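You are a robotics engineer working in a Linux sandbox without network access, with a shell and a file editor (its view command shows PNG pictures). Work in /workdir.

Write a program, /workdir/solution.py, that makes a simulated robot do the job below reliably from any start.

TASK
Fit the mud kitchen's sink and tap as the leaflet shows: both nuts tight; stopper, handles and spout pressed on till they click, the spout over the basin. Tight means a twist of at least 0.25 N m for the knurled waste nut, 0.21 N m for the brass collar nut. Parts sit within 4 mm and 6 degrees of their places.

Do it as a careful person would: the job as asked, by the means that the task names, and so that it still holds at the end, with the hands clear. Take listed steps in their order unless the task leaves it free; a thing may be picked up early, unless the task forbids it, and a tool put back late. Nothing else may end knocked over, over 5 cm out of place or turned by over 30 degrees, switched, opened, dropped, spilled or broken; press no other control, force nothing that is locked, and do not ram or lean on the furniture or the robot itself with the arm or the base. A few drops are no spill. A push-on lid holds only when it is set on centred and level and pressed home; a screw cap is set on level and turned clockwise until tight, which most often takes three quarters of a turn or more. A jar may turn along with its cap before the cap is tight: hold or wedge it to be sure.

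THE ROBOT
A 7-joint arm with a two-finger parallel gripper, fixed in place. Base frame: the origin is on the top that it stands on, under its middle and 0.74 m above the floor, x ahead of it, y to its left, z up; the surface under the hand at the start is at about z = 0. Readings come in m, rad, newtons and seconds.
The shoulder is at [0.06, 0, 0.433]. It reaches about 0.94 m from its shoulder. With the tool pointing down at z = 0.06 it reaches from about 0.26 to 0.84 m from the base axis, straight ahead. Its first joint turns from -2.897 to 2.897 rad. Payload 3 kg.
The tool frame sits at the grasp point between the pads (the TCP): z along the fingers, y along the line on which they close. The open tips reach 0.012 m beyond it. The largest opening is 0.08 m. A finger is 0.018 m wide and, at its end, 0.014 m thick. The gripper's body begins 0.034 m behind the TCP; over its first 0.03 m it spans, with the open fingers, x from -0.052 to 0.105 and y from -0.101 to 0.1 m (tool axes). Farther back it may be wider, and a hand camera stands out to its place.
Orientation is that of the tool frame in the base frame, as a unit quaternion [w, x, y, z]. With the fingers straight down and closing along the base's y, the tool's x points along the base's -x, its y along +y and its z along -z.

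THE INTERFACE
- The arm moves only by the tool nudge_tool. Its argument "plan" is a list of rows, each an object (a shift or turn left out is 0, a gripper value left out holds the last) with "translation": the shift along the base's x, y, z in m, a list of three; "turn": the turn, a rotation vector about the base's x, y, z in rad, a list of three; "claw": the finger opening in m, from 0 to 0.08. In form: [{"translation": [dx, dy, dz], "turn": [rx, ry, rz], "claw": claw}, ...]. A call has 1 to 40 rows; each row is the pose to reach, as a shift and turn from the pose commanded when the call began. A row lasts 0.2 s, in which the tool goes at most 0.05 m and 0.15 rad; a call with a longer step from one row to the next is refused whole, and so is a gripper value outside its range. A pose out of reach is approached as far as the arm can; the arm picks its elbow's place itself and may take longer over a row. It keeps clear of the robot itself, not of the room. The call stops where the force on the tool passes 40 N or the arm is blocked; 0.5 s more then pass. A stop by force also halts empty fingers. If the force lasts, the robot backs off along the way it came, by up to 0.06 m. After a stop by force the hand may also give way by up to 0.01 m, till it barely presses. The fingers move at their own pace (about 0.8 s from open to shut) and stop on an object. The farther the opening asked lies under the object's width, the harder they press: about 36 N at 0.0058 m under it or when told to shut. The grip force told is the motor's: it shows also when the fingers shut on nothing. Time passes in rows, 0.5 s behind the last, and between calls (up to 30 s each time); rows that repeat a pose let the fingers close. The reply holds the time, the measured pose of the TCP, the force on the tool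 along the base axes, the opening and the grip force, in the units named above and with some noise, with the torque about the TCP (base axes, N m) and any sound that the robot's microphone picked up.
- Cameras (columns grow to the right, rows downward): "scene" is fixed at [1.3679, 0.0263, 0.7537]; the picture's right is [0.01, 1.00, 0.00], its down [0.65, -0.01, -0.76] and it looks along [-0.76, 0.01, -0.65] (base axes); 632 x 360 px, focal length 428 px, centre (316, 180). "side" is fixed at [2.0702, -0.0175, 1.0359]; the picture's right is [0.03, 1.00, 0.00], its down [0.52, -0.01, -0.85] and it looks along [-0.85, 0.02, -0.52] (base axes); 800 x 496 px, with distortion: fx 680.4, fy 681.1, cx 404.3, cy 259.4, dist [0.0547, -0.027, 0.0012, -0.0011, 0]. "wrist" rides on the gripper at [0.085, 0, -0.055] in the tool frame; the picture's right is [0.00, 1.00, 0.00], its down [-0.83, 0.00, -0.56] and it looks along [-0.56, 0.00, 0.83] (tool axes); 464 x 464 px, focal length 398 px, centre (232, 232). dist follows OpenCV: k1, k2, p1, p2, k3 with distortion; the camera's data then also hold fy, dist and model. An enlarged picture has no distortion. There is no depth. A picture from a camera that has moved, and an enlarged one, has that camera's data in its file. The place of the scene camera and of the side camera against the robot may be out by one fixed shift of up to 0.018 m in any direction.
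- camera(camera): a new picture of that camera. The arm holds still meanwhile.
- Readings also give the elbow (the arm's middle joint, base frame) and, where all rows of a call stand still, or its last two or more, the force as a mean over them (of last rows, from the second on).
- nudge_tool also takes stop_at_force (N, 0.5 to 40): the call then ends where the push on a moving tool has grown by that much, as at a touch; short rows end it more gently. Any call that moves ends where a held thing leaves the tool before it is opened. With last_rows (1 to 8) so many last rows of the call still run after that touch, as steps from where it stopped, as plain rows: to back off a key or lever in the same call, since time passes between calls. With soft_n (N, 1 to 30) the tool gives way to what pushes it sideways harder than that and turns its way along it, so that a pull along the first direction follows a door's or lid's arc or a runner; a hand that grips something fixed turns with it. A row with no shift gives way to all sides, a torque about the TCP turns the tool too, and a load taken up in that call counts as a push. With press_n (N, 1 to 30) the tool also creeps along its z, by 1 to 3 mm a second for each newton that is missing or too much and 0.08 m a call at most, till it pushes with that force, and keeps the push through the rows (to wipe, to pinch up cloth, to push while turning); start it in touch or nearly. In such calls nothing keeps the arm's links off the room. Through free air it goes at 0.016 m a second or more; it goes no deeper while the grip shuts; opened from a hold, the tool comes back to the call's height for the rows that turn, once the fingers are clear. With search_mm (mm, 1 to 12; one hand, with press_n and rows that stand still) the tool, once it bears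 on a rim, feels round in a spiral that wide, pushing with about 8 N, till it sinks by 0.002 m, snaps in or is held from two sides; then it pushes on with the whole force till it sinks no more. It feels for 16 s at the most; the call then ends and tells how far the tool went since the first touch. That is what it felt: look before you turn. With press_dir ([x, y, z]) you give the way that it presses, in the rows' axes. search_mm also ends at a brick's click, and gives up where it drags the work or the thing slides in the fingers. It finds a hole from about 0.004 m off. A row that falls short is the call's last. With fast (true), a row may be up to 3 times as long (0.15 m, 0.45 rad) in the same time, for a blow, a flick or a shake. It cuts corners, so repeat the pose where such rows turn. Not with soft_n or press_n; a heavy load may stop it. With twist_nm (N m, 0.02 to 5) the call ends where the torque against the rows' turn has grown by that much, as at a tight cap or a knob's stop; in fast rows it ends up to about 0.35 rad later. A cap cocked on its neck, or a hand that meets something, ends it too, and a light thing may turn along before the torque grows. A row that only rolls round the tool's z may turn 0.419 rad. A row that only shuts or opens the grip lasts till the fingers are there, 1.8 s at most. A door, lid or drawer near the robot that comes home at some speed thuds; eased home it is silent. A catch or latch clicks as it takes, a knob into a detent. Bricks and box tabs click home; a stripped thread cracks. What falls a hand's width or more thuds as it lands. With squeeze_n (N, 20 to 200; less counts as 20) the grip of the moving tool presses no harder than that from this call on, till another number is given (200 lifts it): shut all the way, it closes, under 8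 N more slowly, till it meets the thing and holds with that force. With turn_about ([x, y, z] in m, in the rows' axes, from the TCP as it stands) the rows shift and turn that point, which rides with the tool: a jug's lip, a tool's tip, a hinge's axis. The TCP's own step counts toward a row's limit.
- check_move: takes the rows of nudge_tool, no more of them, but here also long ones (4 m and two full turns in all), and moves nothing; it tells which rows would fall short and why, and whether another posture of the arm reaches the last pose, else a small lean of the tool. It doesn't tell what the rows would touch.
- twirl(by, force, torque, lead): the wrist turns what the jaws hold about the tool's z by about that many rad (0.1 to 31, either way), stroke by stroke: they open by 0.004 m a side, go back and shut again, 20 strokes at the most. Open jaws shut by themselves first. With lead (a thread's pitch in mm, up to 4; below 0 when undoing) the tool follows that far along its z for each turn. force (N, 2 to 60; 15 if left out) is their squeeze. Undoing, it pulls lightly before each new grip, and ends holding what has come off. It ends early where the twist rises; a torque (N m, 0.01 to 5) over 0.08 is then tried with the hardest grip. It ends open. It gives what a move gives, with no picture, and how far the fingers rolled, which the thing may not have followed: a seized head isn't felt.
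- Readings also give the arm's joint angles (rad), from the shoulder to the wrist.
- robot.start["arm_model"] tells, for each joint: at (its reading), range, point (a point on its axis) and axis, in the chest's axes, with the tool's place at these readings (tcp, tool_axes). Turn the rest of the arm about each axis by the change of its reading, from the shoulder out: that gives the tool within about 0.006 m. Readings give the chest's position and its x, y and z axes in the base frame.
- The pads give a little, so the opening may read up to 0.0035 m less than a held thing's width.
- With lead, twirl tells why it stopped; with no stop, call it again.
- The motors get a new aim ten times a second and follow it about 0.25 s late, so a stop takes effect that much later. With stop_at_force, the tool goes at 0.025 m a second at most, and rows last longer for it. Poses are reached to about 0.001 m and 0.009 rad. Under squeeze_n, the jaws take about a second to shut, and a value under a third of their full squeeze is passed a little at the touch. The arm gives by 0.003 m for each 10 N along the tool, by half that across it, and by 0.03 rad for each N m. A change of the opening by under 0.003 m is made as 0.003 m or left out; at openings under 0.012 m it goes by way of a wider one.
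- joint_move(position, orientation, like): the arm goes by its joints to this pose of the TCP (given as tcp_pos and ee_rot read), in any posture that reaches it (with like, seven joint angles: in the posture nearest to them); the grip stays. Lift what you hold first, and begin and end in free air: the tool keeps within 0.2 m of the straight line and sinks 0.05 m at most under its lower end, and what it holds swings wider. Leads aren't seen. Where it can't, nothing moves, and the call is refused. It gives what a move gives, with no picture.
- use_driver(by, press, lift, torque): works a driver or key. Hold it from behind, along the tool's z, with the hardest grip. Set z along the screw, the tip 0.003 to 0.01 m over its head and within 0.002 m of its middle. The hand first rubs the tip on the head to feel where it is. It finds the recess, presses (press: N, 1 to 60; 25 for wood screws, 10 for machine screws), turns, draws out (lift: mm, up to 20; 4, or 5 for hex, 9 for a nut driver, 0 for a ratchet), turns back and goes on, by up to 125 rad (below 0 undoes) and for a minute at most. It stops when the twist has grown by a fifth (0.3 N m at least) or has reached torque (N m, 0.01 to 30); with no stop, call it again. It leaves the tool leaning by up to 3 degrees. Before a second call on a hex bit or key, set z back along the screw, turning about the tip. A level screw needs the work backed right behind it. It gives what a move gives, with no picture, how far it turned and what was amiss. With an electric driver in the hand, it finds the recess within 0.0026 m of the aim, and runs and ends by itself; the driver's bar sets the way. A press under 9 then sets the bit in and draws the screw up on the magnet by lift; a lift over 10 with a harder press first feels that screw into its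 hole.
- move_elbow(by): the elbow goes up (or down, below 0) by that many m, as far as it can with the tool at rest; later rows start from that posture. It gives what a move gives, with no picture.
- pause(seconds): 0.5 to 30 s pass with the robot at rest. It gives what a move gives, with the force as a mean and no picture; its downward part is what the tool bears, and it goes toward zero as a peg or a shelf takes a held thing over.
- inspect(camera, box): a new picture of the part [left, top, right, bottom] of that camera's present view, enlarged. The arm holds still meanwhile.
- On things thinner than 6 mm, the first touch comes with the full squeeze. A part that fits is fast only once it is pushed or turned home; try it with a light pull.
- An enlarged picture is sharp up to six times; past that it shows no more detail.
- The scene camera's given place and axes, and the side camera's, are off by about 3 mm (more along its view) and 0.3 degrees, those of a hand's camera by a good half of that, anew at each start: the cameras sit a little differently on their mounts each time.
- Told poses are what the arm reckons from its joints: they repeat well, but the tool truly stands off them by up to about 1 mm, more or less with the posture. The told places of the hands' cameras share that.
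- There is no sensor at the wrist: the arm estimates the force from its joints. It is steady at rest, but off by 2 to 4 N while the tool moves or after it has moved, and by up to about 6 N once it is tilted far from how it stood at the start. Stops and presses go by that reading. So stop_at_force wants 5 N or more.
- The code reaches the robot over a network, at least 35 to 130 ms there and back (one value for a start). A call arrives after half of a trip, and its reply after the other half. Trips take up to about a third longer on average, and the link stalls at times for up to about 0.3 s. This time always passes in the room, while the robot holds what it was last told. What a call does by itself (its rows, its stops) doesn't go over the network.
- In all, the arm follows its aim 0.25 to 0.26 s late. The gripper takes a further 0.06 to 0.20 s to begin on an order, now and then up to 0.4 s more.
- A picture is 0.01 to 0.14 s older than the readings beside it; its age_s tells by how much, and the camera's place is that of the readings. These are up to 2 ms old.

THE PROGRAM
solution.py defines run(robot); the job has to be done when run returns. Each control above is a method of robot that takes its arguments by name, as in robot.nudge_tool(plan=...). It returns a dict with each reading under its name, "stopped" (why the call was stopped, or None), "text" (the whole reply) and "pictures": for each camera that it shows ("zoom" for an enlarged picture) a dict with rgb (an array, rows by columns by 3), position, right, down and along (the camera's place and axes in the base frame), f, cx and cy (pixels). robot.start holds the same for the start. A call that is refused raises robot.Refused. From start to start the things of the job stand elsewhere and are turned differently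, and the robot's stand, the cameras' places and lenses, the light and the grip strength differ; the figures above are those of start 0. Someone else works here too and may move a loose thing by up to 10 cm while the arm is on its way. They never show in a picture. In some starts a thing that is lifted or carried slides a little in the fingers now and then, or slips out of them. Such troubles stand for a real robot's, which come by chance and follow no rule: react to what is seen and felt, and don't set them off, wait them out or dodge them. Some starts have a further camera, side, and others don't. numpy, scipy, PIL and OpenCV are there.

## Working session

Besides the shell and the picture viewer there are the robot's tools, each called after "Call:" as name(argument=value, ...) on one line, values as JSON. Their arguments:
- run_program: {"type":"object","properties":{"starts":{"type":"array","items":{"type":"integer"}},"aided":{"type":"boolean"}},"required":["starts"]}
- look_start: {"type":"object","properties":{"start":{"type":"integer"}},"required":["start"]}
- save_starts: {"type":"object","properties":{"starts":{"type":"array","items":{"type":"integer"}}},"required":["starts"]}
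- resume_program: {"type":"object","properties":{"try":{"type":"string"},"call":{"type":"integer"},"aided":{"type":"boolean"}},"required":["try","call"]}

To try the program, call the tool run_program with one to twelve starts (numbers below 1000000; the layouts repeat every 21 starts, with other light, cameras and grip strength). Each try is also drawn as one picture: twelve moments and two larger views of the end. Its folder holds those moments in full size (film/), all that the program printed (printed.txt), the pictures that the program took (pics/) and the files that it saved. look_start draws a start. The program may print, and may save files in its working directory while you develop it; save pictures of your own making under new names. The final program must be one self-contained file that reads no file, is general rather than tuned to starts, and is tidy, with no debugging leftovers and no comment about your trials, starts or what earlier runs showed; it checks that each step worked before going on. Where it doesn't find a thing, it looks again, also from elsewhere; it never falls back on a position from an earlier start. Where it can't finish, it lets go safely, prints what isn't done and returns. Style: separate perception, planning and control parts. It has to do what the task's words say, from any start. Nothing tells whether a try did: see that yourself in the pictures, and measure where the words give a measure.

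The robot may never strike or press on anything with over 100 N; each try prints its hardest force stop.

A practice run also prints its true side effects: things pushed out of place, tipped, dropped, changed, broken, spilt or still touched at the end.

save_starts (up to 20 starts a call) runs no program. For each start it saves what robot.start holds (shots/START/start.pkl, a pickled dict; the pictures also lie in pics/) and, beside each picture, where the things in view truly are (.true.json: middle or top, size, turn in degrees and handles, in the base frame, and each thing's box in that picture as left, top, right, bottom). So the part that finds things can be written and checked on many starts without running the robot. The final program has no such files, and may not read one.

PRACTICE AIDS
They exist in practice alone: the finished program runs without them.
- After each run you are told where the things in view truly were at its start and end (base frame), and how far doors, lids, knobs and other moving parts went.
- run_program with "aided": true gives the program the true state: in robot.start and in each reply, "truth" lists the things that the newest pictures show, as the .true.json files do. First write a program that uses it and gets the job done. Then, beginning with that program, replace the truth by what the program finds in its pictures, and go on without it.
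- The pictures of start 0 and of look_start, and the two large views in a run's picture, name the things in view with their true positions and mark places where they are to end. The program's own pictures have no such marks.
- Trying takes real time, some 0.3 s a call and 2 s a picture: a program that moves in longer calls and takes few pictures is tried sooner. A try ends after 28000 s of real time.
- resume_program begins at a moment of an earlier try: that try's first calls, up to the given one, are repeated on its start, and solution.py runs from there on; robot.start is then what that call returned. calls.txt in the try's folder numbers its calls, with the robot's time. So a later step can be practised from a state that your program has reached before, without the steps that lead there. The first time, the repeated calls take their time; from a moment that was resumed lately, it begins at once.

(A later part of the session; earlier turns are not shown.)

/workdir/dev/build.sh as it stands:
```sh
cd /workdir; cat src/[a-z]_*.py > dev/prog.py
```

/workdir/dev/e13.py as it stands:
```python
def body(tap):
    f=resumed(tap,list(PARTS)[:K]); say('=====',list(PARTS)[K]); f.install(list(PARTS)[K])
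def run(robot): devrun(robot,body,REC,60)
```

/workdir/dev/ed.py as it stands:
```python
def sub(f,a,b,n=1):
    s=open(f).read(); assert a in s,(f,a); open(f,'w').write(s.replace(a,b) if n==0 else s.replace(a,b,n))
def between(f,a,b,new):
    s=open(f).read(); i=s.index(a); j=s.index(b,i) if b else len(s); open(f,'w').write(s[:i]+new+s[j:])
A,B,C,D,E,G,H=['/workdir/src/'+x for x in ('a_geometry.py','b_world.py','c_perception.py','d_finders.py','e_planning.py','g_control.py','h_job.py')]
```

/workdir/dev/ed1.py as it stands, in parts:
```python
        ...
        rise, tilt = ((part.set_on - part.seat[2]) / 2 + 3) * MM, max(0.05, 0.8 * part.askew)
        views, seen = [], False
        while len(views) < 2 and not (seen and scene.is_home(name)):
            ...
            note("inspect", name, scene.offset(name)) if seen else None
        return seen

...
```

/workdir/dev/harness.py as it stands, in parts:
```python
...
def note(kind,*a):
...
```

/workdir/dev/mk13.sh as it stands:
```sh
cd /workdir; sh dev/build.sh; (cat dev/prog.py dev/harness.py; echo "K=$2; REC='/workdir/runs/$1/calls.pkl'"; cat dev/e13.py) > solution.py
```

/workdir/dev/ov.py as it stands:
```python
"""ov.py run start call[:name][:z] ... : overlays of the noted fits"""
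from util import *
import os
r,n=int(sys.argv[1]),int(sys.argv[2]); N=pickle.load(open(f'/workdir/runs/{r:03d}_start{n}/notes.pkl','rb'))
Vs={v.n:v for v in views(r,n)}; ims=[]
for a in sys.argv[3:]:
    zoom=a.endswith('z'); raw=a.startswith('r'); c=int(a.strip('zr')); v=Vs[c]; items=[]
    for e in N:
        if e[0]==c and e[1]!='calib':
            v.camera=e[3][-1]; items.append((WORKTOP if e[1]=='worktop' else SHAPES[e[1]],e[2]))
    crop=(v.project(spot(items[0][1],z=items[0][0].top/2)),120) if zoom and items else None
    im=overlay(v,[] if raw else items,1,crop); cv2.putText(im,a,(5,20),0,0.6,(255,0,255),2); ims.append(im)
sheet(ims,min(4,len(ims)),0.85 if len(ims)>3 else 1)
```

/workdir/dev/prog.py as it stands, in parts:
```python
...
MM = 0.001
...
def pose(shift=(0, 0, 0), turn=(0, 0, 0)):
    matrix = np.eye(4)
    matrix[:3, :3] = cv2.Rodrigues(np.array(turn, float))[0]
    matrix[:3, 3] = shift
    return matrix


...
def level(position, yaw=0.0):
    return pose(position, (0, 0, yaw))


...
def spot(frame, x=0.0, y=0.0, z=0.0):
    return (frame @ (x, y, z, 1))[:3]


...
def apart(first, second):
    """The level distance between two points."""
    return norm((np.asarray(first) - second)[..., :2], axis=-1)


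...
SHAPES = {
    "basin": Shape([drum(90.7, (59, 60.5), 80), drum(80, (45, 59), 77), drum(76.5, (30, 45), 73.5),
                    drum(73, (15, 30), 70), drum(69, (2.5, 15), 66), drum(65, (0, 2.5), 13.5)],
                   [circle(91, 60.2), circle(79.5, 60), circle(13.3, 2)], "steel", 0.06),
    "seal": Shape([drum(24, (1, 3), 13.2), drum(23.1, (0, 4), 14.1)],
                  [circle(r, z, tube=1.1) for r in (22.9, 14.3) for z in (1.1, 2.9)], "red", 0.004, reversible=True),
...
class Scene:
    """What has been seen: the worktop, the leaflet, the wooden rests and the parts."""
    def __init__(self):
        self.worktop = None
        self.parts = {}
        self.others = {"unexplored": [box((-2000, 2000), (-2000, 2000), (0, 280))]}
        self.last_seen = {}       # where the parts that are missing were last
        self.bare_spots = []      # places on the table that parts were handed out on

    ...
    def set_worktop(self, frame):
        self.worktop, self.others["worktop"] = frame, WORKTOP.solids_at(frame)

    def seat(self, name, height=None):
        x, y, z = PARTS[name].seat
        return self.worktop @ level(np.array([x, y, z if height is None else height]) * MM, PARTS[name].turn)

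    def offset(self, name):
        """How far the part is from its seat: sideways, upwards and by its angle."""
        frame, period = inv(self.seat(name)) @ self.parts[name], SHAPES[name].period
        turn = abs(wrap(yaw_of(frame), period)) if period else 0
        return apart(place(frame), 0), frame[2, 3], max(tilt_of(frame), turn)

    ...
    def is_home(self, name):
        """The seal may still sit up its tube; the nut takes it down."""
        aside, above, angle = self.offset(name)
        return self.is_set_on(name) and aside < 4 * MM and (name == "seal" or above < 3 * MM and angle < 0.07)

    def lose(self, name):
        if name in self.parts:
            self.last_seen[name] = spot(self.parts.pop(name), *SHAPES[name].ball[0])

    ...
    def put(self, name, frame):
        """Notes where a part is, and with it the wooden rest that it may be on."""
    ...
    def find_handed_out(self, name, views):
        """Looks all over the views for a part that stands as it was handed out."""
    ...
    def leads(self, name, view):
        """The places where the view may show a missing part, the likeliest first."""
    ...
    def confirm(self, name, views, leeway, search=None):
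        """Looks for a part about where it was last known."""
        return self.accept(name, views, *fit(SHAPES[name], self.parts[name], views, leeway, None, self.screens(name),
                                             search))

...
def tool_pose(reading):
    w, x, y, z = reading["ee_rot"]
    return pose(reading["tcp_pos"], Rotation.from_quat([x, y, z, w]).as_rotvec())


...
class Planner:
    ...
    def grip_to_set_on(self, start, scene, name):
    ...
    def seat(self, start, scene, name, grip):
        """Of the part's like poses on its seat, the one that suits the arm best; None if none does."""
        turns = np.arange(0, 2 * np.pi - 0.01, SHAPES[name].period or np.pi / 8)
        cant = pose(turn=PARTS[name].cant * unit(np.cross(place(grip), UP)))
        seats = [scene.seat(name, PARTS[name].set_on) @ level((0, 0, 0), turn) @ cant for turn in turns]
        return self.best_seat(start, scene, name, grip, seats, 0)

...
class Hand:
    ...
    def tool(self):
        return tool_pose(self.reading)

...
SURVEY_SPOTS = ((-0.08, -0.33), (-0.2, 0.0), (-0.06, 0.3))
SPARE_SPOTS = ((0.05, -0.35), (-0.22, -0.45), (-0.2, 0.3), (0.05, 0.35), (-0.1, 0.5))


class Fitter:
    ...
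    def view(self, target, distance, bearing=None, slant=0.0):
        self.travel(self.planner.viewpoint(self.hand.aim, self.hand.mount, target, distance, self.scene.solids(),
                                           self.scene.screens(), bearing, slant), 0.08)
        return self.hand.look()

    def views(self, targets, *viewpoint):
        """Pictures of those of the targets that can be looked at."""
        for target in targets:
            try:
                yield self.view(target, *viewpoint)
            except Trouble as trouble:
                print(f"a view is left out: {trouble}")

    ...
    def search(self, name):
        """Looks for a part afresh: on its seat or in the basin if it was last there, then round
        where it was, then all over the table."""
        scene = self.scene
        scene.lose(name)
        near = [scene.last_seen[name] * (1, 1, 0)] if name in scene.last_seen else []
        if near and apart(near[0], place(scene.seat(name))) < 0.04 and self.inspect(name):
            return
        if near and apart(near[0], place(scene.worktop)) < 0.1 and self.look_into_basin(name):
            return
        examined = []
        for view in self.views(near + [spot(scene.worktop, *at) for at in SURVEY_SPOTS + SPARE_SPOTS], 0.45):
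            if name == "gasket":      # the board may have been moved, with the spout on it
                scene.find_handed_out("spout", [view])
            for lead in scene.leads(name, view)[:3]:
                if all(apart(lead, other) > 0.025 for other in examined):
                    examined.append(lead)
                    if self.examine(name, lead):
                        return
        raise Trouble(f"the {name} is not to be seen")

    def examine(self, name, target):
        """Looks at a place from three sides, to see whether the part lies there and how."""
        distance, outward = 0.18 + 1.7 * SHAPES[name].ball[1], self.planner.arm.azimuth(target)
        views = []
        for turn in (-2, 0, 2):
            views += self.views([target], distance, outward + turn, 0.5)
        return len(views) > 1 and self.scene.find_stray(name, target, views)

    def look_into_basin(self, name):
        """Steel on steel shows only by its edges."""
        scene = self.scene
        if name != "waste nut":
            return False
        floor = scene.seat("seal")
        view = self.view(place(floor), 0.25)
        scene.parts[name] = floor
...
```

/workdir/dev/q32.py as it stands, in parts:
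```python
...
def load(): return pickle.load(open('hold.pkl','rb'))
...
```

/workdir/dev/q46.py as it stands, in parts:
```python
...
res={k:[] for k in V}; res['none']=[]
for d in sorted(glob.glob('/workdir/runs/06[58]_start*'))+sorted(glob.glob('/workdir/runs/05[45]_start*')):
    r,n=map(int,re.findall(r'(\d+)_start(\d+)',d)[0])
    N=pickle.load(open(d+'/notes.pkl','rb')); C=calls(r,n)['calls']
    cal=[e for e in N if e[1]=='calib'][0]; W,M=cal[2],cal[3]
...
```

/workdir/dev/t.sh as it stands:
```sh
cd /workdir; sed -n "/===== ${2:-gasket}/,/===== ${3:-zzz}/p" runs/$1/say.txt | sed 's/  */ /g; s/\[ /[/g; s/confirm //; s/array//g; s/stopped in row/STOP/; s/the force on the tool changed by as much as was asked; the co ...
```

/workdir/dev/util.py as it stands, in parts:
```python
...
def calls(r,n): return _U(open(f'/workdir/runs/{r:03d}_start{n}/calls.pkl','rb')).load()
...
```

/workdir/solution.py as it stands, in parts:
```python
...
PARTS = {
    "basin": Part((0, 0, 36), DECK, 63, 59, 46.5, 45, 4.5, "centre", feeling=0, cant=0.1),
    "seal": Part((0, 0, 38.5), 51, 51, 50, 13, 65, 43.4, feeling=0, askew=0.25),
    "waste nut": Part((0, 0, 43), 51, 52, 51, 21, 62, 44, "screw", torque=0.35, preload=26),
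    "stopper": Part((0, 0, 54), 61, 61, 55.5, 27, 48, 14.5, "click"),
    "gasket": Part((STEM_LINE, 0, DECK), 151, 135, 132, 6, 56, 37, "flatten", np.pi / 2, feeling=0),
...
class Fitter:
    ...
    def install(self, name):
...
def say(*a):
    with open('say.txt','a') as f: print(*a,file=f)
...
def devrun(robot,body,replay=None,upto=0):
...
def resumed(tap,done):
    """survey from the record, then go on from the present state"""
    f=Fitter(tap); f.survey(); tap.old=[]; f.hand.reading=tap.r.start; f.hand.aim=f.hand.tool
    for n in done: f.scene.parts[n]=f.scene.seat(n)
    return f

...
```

```bash
cd /workdir/dev; python - <<'E'
s=open('ed1.py').read()
i=s.index("        views, seen = [], False"); j=s.index("        return seen")
s=s[:i]+'''        views = []
        for _ in range(2):
            views.append(self.view(spot(seat, z=SHAPES[name].top / 2), distance, bearing, 0.6))
            scene.parts[name], bearing = seat, bearing_of(views[0].tool) + np.pi
            seen = scene.confirm(name, views, (0.003, 0.003, 0.004, tilt, tilt, 0.05),
                                 (0.003, 0.003, rise, part.askew, part.askew, 0))
            note("inspect", name, scene.offset(name), seen, len(views))
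            if seen and scene.is_home(name):
                break
        if not seen:
            scene.lose(name)
'''+s[j:]
s+='''
sub(A,"def tilt_of(frame):",\'\'\'def bearing_of(tool):
    """The way that the camera of a hand that points down looks."""
    return np.arctan2(-tool[..., 0, 1], tool[..., 1, 1])


def tilt_of(frame):\'\'\')
sub(D,"np.arctan2(-view.tool[0, 1], view.tool[1, 1])","bearing_of(view.tool)")
sub(E,"np.arctan2(-tools[:, 0, 1], tools[:, 1, 1])","bearing_of(tools)")
'''
open('ed1.py','w').write(s)
E
PYTHONPATH=. python ed1.py; cd ..; sh dev/mk13.sh 068_start56 9; sed -n 428,433p runs/068_start56/calls.txt | cut -c1-150; cat dev/final.sh
```

```text
428 996.6 s pause
429 996.7 s camera
430 999.1 s nudge_tool
431 1001.5 s nudge_tool
432 1005.3 s nudge_tool
433 1006.4 s pause
cd /workdir; sh dev/build.sh; python - <<'PY'
import re,ast
src=open('dev/prog.py').read()
out=''.join(l for l in src.splitlines(True) if not re.match(r'\s*note\(',l))
ast.parse(out); open('dev/final.py','w').write(out)
tree=ast.parse(out)
used={n.id for n in ast.walk(tree) if isinstance(n,ast.Name) and isinstance(n.ctx,ast.Load)}|{n.attr for n in ast.walk(tree) if isinstance(n,ast.Attribute) and isinstance(n.ctx,ast.Load)}|set(re.findall(r'"(\w+)"',out))
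defs=[n.name for n in ast.walk(tree) if isinstance(n,(ast.FunctionDef,ast.ClassDef))]
defs+=[t.id for n in tree.body if isinstance(n,ast.Assign) for x in n.targets for t in ast.walk(x) if isinstance(t,ast.Name)]
defs+=[n.attr for n in ast.walk(tree) if isinstance(n,ast.Attribute) and isinstance(n.ctx,ast.Store)]
defs+=[(a.asname or a.name).split('.')[0] for n in tree.body if isinstance(n,(ast.Import,ast.ImportFrom)) for a in n.names]
print('unused:',sorted({d for d in defs if d not in used and not d.startswith('__') and d!='run'}))
for f in ast.walk(tree):
    if isinstance(f,ast.FunctionDef):
        st={n.id for n in ast.walk(f) if isinstance(n,ast.Name) and isinstance(n.ctx,ast.Store)}|{a.arg for a in f.args.args}
        ld={n.id for n in ast.walk(f) if isinstance(n,ast.Name) and isinstance(n.ctx,ast.Load)}
        u=st-ld-{'_','self'}
        if u: print('unused in',f.name,u)
print('long:',[i+1 for i,l in enumerate(out.splitlines()) if len(l)>120],'lines',out.count('\n'),'note' in out)
PY
```

```bash
cd /workdir; cat > dev/e16.py <<'E'
def body(tap):
    f=resumed(tap,list(PARTS)[:K+1]); n=list(PARTS)[K]; f.scene.lose(n); say('=====',n); f.install(n)
def run(robot): devrun(robot,body,REC,60)
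E
sed 's/e13/e16/' dev/mk13.sh > dev/mk16.sh; sh dev/mk16.sh 068_start56 9; python -c "import ast;ast.parse(open('solution.py').read())"
```

```text
(no output)
```

Call:
resume_program(try="068_start56", call=431, aided=true)

```text
start 56: the program ran to its end; ended at 6177 s after 1646 calls; force stops 0; side effects: none; picture: runs/069_start56/film.png
truly, at the start (base frame, m): small steel basin middle [0.792, 0.426, 0.031], turned 180.0 degrees; red waste seal middle [0.697, 0.281, 0.018], turned 176.0 degrees; black tap gasket middle [0.099, 0.305, 0.023], turned 179.0 degrees; chrome tap bridge middle [0.149, 0.411, 0.01], turned 170.0 degrees; knurled waste nut middle [0.778, 0.197, 0.009], turned 151.0 degrees; black sink stopper middle [0.781, 0.283, 0.015], turned -146.0 degrees; brass collar nut middle [0.232, 0.503, 0.007], turned 172.0 degrees; red tap handle middle [0.158, 0.511, 0.013], turned 151.0 degrees; blue tap handle middle [0.059, 0.489, 0.013], turned -160.0 degrees; swan neck spout middle [0.039, 0.257, 0.069], turned 89.0 degrees; tap parts board middle [0.079, 0.285, 0.015], turned 179.0 degrees
truly, at the end (base frame, m): small steel basin middle [0.449, 0.434, 0.067], turned -91.0 degrees; red waste seal middle [0.45, 0.434, 0.041], turned -137.0 degrees; black tap gasket middle [0.45, 0.298, 0.097], turned -180.0 degrees; chrome tap bridge middle [0.45, 0.298, 0.109], turned 180.0 degrees; knurled waste nut middle [0.45, 0.434, 0.052], turned 66.0 degrees; black sink stopper middle [0.45, 0.434, 0.069], turned -56.0 degrees; brass collar nut middle [0.45, 0.298, 0.125], turned 63.0 degrees; red tap handle middle [0.508, 0.298, 0.135], turned 89.0 degrees; blue tap handle middle [0.392, 0.298, 0.135], turned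 179.0 degrees; swan neck spout middle [0.435, 0.372, 0.1], turned 95.0 degrees; tap parts board middle [0.079, 0.285, 0.015], turned 179.0 degrees
```

```bash
cd /workdir; sh dev/t.sh 069_start56 spout | grep '^[*#]' | head -40
```

```text
* 40 stray spout 0.11 mid [438.3 334.6 66.4] tilt 97 true [435.0, 372.0, 100.0] tilt 100
* 55 stray spout 0.06 mid [605.9 368. 104.5] tilt 70 true [435.0, 372.0, 100.0] tilt 100
* 68 stray spout 0.43 mid [448.9 309.1 148. ] tilt 149 true [435.0, 372.0, 100.0] tilt 100
* 82 stray spout 0.10 mid [305.4 534.4 156.9] tilt 98 true [435.0, 372.0, 100.0] tilt 100
* 104 stray spout 0.06 mid [264. 326.6 112.8] tilt 152 true [435.0, 372.0, 100.0] tilt 100
* 118 stray spout 0.12 mid [442.2 573. 143.8] tilt 81 true [435.0, 372.0, 100.0] tilt 100
# the spout is not to be seen; trying again
* 140 stray spout 0.11 mid [427.7 320.5 133. ] tilt 154 true [435.0, 372.0, 100.0] tilt 100
* 156 stray spout 0.03 mid [561. 364.1 122.9] tilt 91 true [435.0, 372.0, 100.0] tilt 100
* 169 stray spout 0.30 mid [461.1 305.4 141.7] tilt 98 true [435.0, 372.0, 100.0] tilt 100
* 188 stray spout 0.03 mid [547.2 424.9 88.7] tilt 114 true [435.0, 372.0, 100.0] tilt 100
* 206 stray spout 0.03 mid [337.8 319.2 95.8] tilt 39 true [435.0, 372.0, 100.0] tilt 100
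* 220 stray spout 0.11 mid [396.2 574.8 130.7] tilt 110 true [435.0, 372.0, 100.0] tilt 100
# the spout is not to be seen; trying again
* 242 stray spout 0.12 mid [459.9 322.7 128.9] tilt 166 true [435.0, 372.0, 100.0] tilt 100
* 258 stray spout 0.06 mid [572.5 337.2 100.9] tilt 20 true [435.0, 372.0, 100.0] tilt 100
* 272 stray spout 0.26 mid [417.4 301.7 143. ] tilt 141 true [435.0, 372.0, 100.0] tilt 100
* 286 stray spout 0.13 mid [300.1 607.4 107.2] tilt 99 true [435.0, 372.0, 100.0] tilt 100
* 301 stray spout 0.06 mid [571.3 423.9 98.4] tilt 39 true [435.0, 372.0, 100.0] tilt 100
* 319 stray spout 0.07 mid [95.5 257.4 67.1] tilt 3 true [435.0, 372.0, 100.0] tilt 100
* 333 stray spout 0.11 mid [405. 557.8 179.8] tilt 35 true [435.0, 372.0, 100.0] tilt 100
# the spout is not to be seen; trying again
* 355 stray spout 0.11 mid [434.2 325.6 123.4] tilt 150 true [435.0, 372.0, 100.0] tilt 100
* 371 stray spout 0.05 mid [557.4 406.2 81.5] tilt 43 true [435.0, 372.0, 100.0] tilt 100
* 393 stray spout 0.04 mid [614.3 421.7 101. ] tilt 22 true [435.0, 372.0, 100.0] tilt 100
* 411 stray spout 0.05 mid [102.7 256.3 63.4] tilt 6 true [435.0, 372.0, 100.0] tilt 100
* 425 stray spout 0.13 mid [386.8 577.8 103.4] tilt 154 true [435.0, 372.0, 100.0] tilt 100
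# the spout is not to be seen; trying again
* 447 stray spout 0.12 mid [452.8 326.5 106.7] tilt 108 true [435.0, 372.0, 100.0] tilt 100
* 463 stray spout 0.04 mid [584.9 343.2 101.2] tilt 20 true [435.0, 372.0, 100.0] tilt 100
* 485 stray spout 0.06 mid [606.3 422.5 104.4] tilt 86 true [435.0, 372.0, 100.0] tilt 100
* 503 stray spout 0.06 mid [99.5 257.6 66.7] tilt 2 true [435.0, 372.0, 100.0] tilt 100
* 517 stray spout 0.11 mid [403.2 571.8 142.2] tilt 61 true [435.0, 372.0, 100.0] tilt 100
# the spout is not to be seen; trying again
* 539 stray spout 0.11 mid [457.6 325.6 132.7] tilt 164 true [435.0, 372.0, 100.0] tilt 100
* 555 stray spout 0.06 mid [606. 415.3 104.8] tilt 83 true [435.0, 372.0, 100.0] tilt 100
* 577 stray spout 0.05 mid [564.1 417.9 75.7] tilt 31 true [435.0, 372.0, 100.0] tilt 100
* 595 stray spout 0.07 mid [273.9 311.7 75.5] tilt 52 true [435.0, 372.0, 100.0] tilt 100
* 609 stray spout 0.19 mid [394.1 568.9 174.2] tilt 64 true [435.0, 372.0, 100.0] tilt 100
# the spout is not to be seen; trying again
```

```bash
cd /workdir; tail -3 runs/069_start56/say.txt | cut -c1-200; grep -h "real time" runs/068_start*/say.txt | tr '\n' ' '; echo; grep -c "is not to be seen" runs/05[2-9]_start*/say.txt runs/06[0-8]_start*/say.txt | grep -v ':0'; cd dev; python ov.py 69 56 r5 r8 r31 r34 r37 r40 2>&1 | tail -3; sed -n 1,45p ../runs/069_start56/say.txt | cut -c1-120 | grep -n "confirm\|inspect\|stray\|camera"
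```

```text
<run_path>.Trouble: the spout could not be fitted

real time 5210
real time 1124 real time 1099 real time 1034 real time 1308 real time 1160 real time 1212 real time 1244 real time 1056 real time 1454 real time 1112 real time 1297 real time 1070 
    zoom=a.endswith('z'); raw=a.startswith('r'); c=int(a.strip('zr')); v=Vs[c]; items=[]
                                                                         ~~^^^
KeyError: 5
30:* 40 stray spout 0.11 mid [438.3 334.6  66.4] tilt 97 true [435.0, 372.0, 100.0] tilt 100
38:* 55 stray spout 0.06 mid [605.9 368.  104.5] tilt 70 true [435.0, 372.0, 100.0] tilt 100
44:* 68 stray spout 0.43 mid [448.9 309.1 148. ] tilt 149 true [435.0, 372.0, 100.0] tilt 100
```

```bash
cd /workdir/dev; cat > ed2.py <<'E'
from ed import *
between(H,'        examined = []\n','    def examine(self, name, target):','''        targets = near + [spot(scene.worktop, *at) for at in SURVEY_SPOTS + SPARE_SPOTS]
        if not any(self.sweep(name, targets, distance) for distance in SEARCH_DISTANCES):
            raise LookupError(f"the {name} is nowhere to be seen")

    def sweep(self, name, targets, distance):
        """Looks at one target after another and follows up whatever may be the part, until it is found."""
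        examined = []
        for view in self.views(targets, distance):
            if name == "gasket":      # the board may have been moved, with the spout on it
                self.scene.find_handed_out("spout", [view])
            for lead in self.scene.leads(name, view)[:3]:
                if all(apart(lead, other) > 0.025 for other in examined):
                    examined.append(lead)
                    if self.examine(name, lead):
                        return True
        return False

''')
sub(H,'''(0.05, 0.35), (-0.1, 0.5))
''','''(0.05, 0.35), (-0.1, 0.5))
SEARCH_DISTANCES = (0.45, 0.36, 0.52)
''')
E
PYTHONPATH=. python ed2.py; cd ..; sh dev/final.sh; cp dev/final.py solution.py; cd dev; cat > q48.py <<'E'
from util import *
import prog,glob,re,time
prog.note=lambda *a:None
seen=set()
for d in sorted(glob.glob('/workdir/runs/06[58]_start*'))[::-1]:
    r,n=map(int,re.findall(r'(\d+)_start(\d+)',d)[0])
    if n%21 in seen or len(sys.argv)>1 and n%2!=int(sys.argv[1]): continue
    seen.add(n%21)
    N=pickle.load(open(d+'/notes.pkl','rb')); D=calls(r,n); cal=[e for e in N if e[1]=='calib'][0]
    sc=Scene(); sc.set_worktop(cal[2]); del sc.others['unexplored']; pl=Planner(D['start']); T=tool_pose(D['start'])
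    say=open(d+'/say.txt').read()
    for nm in PARTS:
        m=re.search(r'search %s [\d.]+ \(array\(\[(.*?)\]\), (-?\d+)\)'%nm,say)
        if m: sc.put(nm,level(np.array([float(x) for x in m[1].split(',')])*MM,np.radians(float(m[2]))))
    if 'spout' in sc.parts: sc.parts['spout']=sc.parts['spout']@pose(turn=(0,0.03,0))
    line=''; t=time.time()
    for nm in PARTS:
        if nm not in sc.parts: continue
        g=pl.grip_to_set_on(T,sc,nm); line+=' %s:%s'%(nm[:6],'NONE' if g is None else '%.1f'%tilt_of(g))
        sc.parts[nm]=sc.seat(nm)
    print(n,n%21,line,'%.0fs'%(time.time()-t),flush=True)
E
(timeout 400 python q48.py 0 > /tmp/a.txt 2>&1 &) ; timeout 400 python q48.py 1 > /tmp/b.txt 2>&1; sleep 5; cat /tmp/a.txt /tmp/b.txt
```

```text
unused: []
long: [] lines 2173 False
56 14  basin:0.2 seal:0.0 waste :0.0 stoppe:0.0 gasket:0.4 bridge:0.0 collar:0.0 red ha:0.0 blue h:0.0 spout:0.6 9s
54 12  basin:0.2 seal:0.0 waste :0.2 stoppe:0.0 gasket:0.4 bridge:0.0 collar:0.0 red ha:0.0 blue h:0.0 spout:0.6 9s
52 10  basin:0.2 seal:0.0 waste :0.0 stoppe:0.0 gasket:0.4 bridge:0.0 collar:0.0 red ha:0.0 blue h:0.0 spout:0.6 6s
50 8  basin:0.2 seal:0.0 waste :0.2 stoppe:0.0 gasket:0.0 bridge:0.0 collar:0.0 red ha:0.0 blue h:0.0 spout:0.6 6s
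48 6  basin:0.2 seal:0.0 waste :0.0 stoppe:0.0 gasket:0.2 bridge:0.0 collar:0.0 red ha:0.0 blue h:0.0 spout:0.8 7s
46 4  basin:0.2 seal:0.0 waste :0.0 stoppe:0.0 gasket:0.6 bridge:0.0 collar:0.0 red ha:0.0 blue h:0.0 spout:0.8 8s
44 2  basin:0.2 seal:0.0 waste :0.0 stoppe:0.2 gasket:0.2 bridge:0.0 collar:0.0 red ha:0.0 blue h:0.0 spout:0.8 7s
42 0  basin:0.2 seal:0.0 waste :0.0 stoppe:0.0 gasket:0.0 bridge:0.0 collar:0.6 red ha:0.0 blue h:0.0 spout:0.6 11s
40 19  basin:0.2 seal:0.0 waste :0.0 stoppe:0.2 gasket:0.0 bridge:0.0 collar:0.6 red ha:0.4 blue h:0.0 spout:0.8 13s
57 15  basin:0.2 seal:0.0 waste :0.0 stoppe:0.0 gasket:0.0 bridge:0.0 collar:0.0 red ha:0.0 blue h:0.0 spout:0.8 5s
55 13  basin:0.2 seal:0.0 waste :0.0 stoppe:0.4 gasket:0.0 bridge:0.0 collar:0.0 red ha:0.0 blue h:0.0 spout:0.4 6s
53 11  basin:0.2 seal:0.0 waste :0.0 stoppe:0.4 gasket:0.0 bridge:0.0 collar:0.0 red ha:0.0 blue h:0.0 spout:0.6 5s
51 9  basin:0.2 seal:0.0 waste :0.0 stoppe:0.4 gasket:0.2 bridge:0.0 collar:0.0 red ha:0.0 blue h:0.0 spout:0.8 7s
49 7  basin:0.2 seal:0.0 waste :0.0 stoppe:0.0 gasket:0.0 bridge:0.0 collar:0.0 red ha:0.0 blue h:0.0 spout:0.8 5s
47 5  basin:0.2 seal:0.0 waste :0.0 stoppe:0.6 gasket:0.0 bridge:0.0 collar:0.6 red ha:0.0 blue h:0.0 spout:0.6 10s
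45 3  basin:0.2 seal:0.0 waste :0.0 stoppe:0.6 gasket:0.0 bridge:0.0 collar:0.6 red ha:0.0 blue h:0.0 spout:0.8 12s
43 1  basin:0.2 seal:0.0 waste :0.0 stoppe:0.0 gasket:0.2 bridge:0.0 collar:0.0 red ha:0.0 blue h:0.0 spout:0.8 6s
39 18  basin:0.2 seal:0.0 waste :0.0 stoppe:0.4 gasket:0.2 bridge:0.0 collar:0.4 red ha:0.0 blue h:0.0 spout:0.8 10s
37 16  basin:0.2 seal:0.0 waste :0.0 stoppe:0.0 gasket:0.0 bridge:0.0 collar:0.0 red ha:0.0 blue h:0.0 spout:0.8 5s
35 14  basin:0.2 seal:0.0 waste :0.0 stoppe:0.0 gasket:0.4 bridge:0.0 collar:0.0 red ha:0.0 blue h:0.0 spout:0.6 9s
33 12  basin:0.2 seal:0.0 waste :0.2 stoppe:0.0 gasket:0.4 bridge:0.0 collar:0.0 red ha:0.0 blue h:0.0 spout:0.6 10s
```

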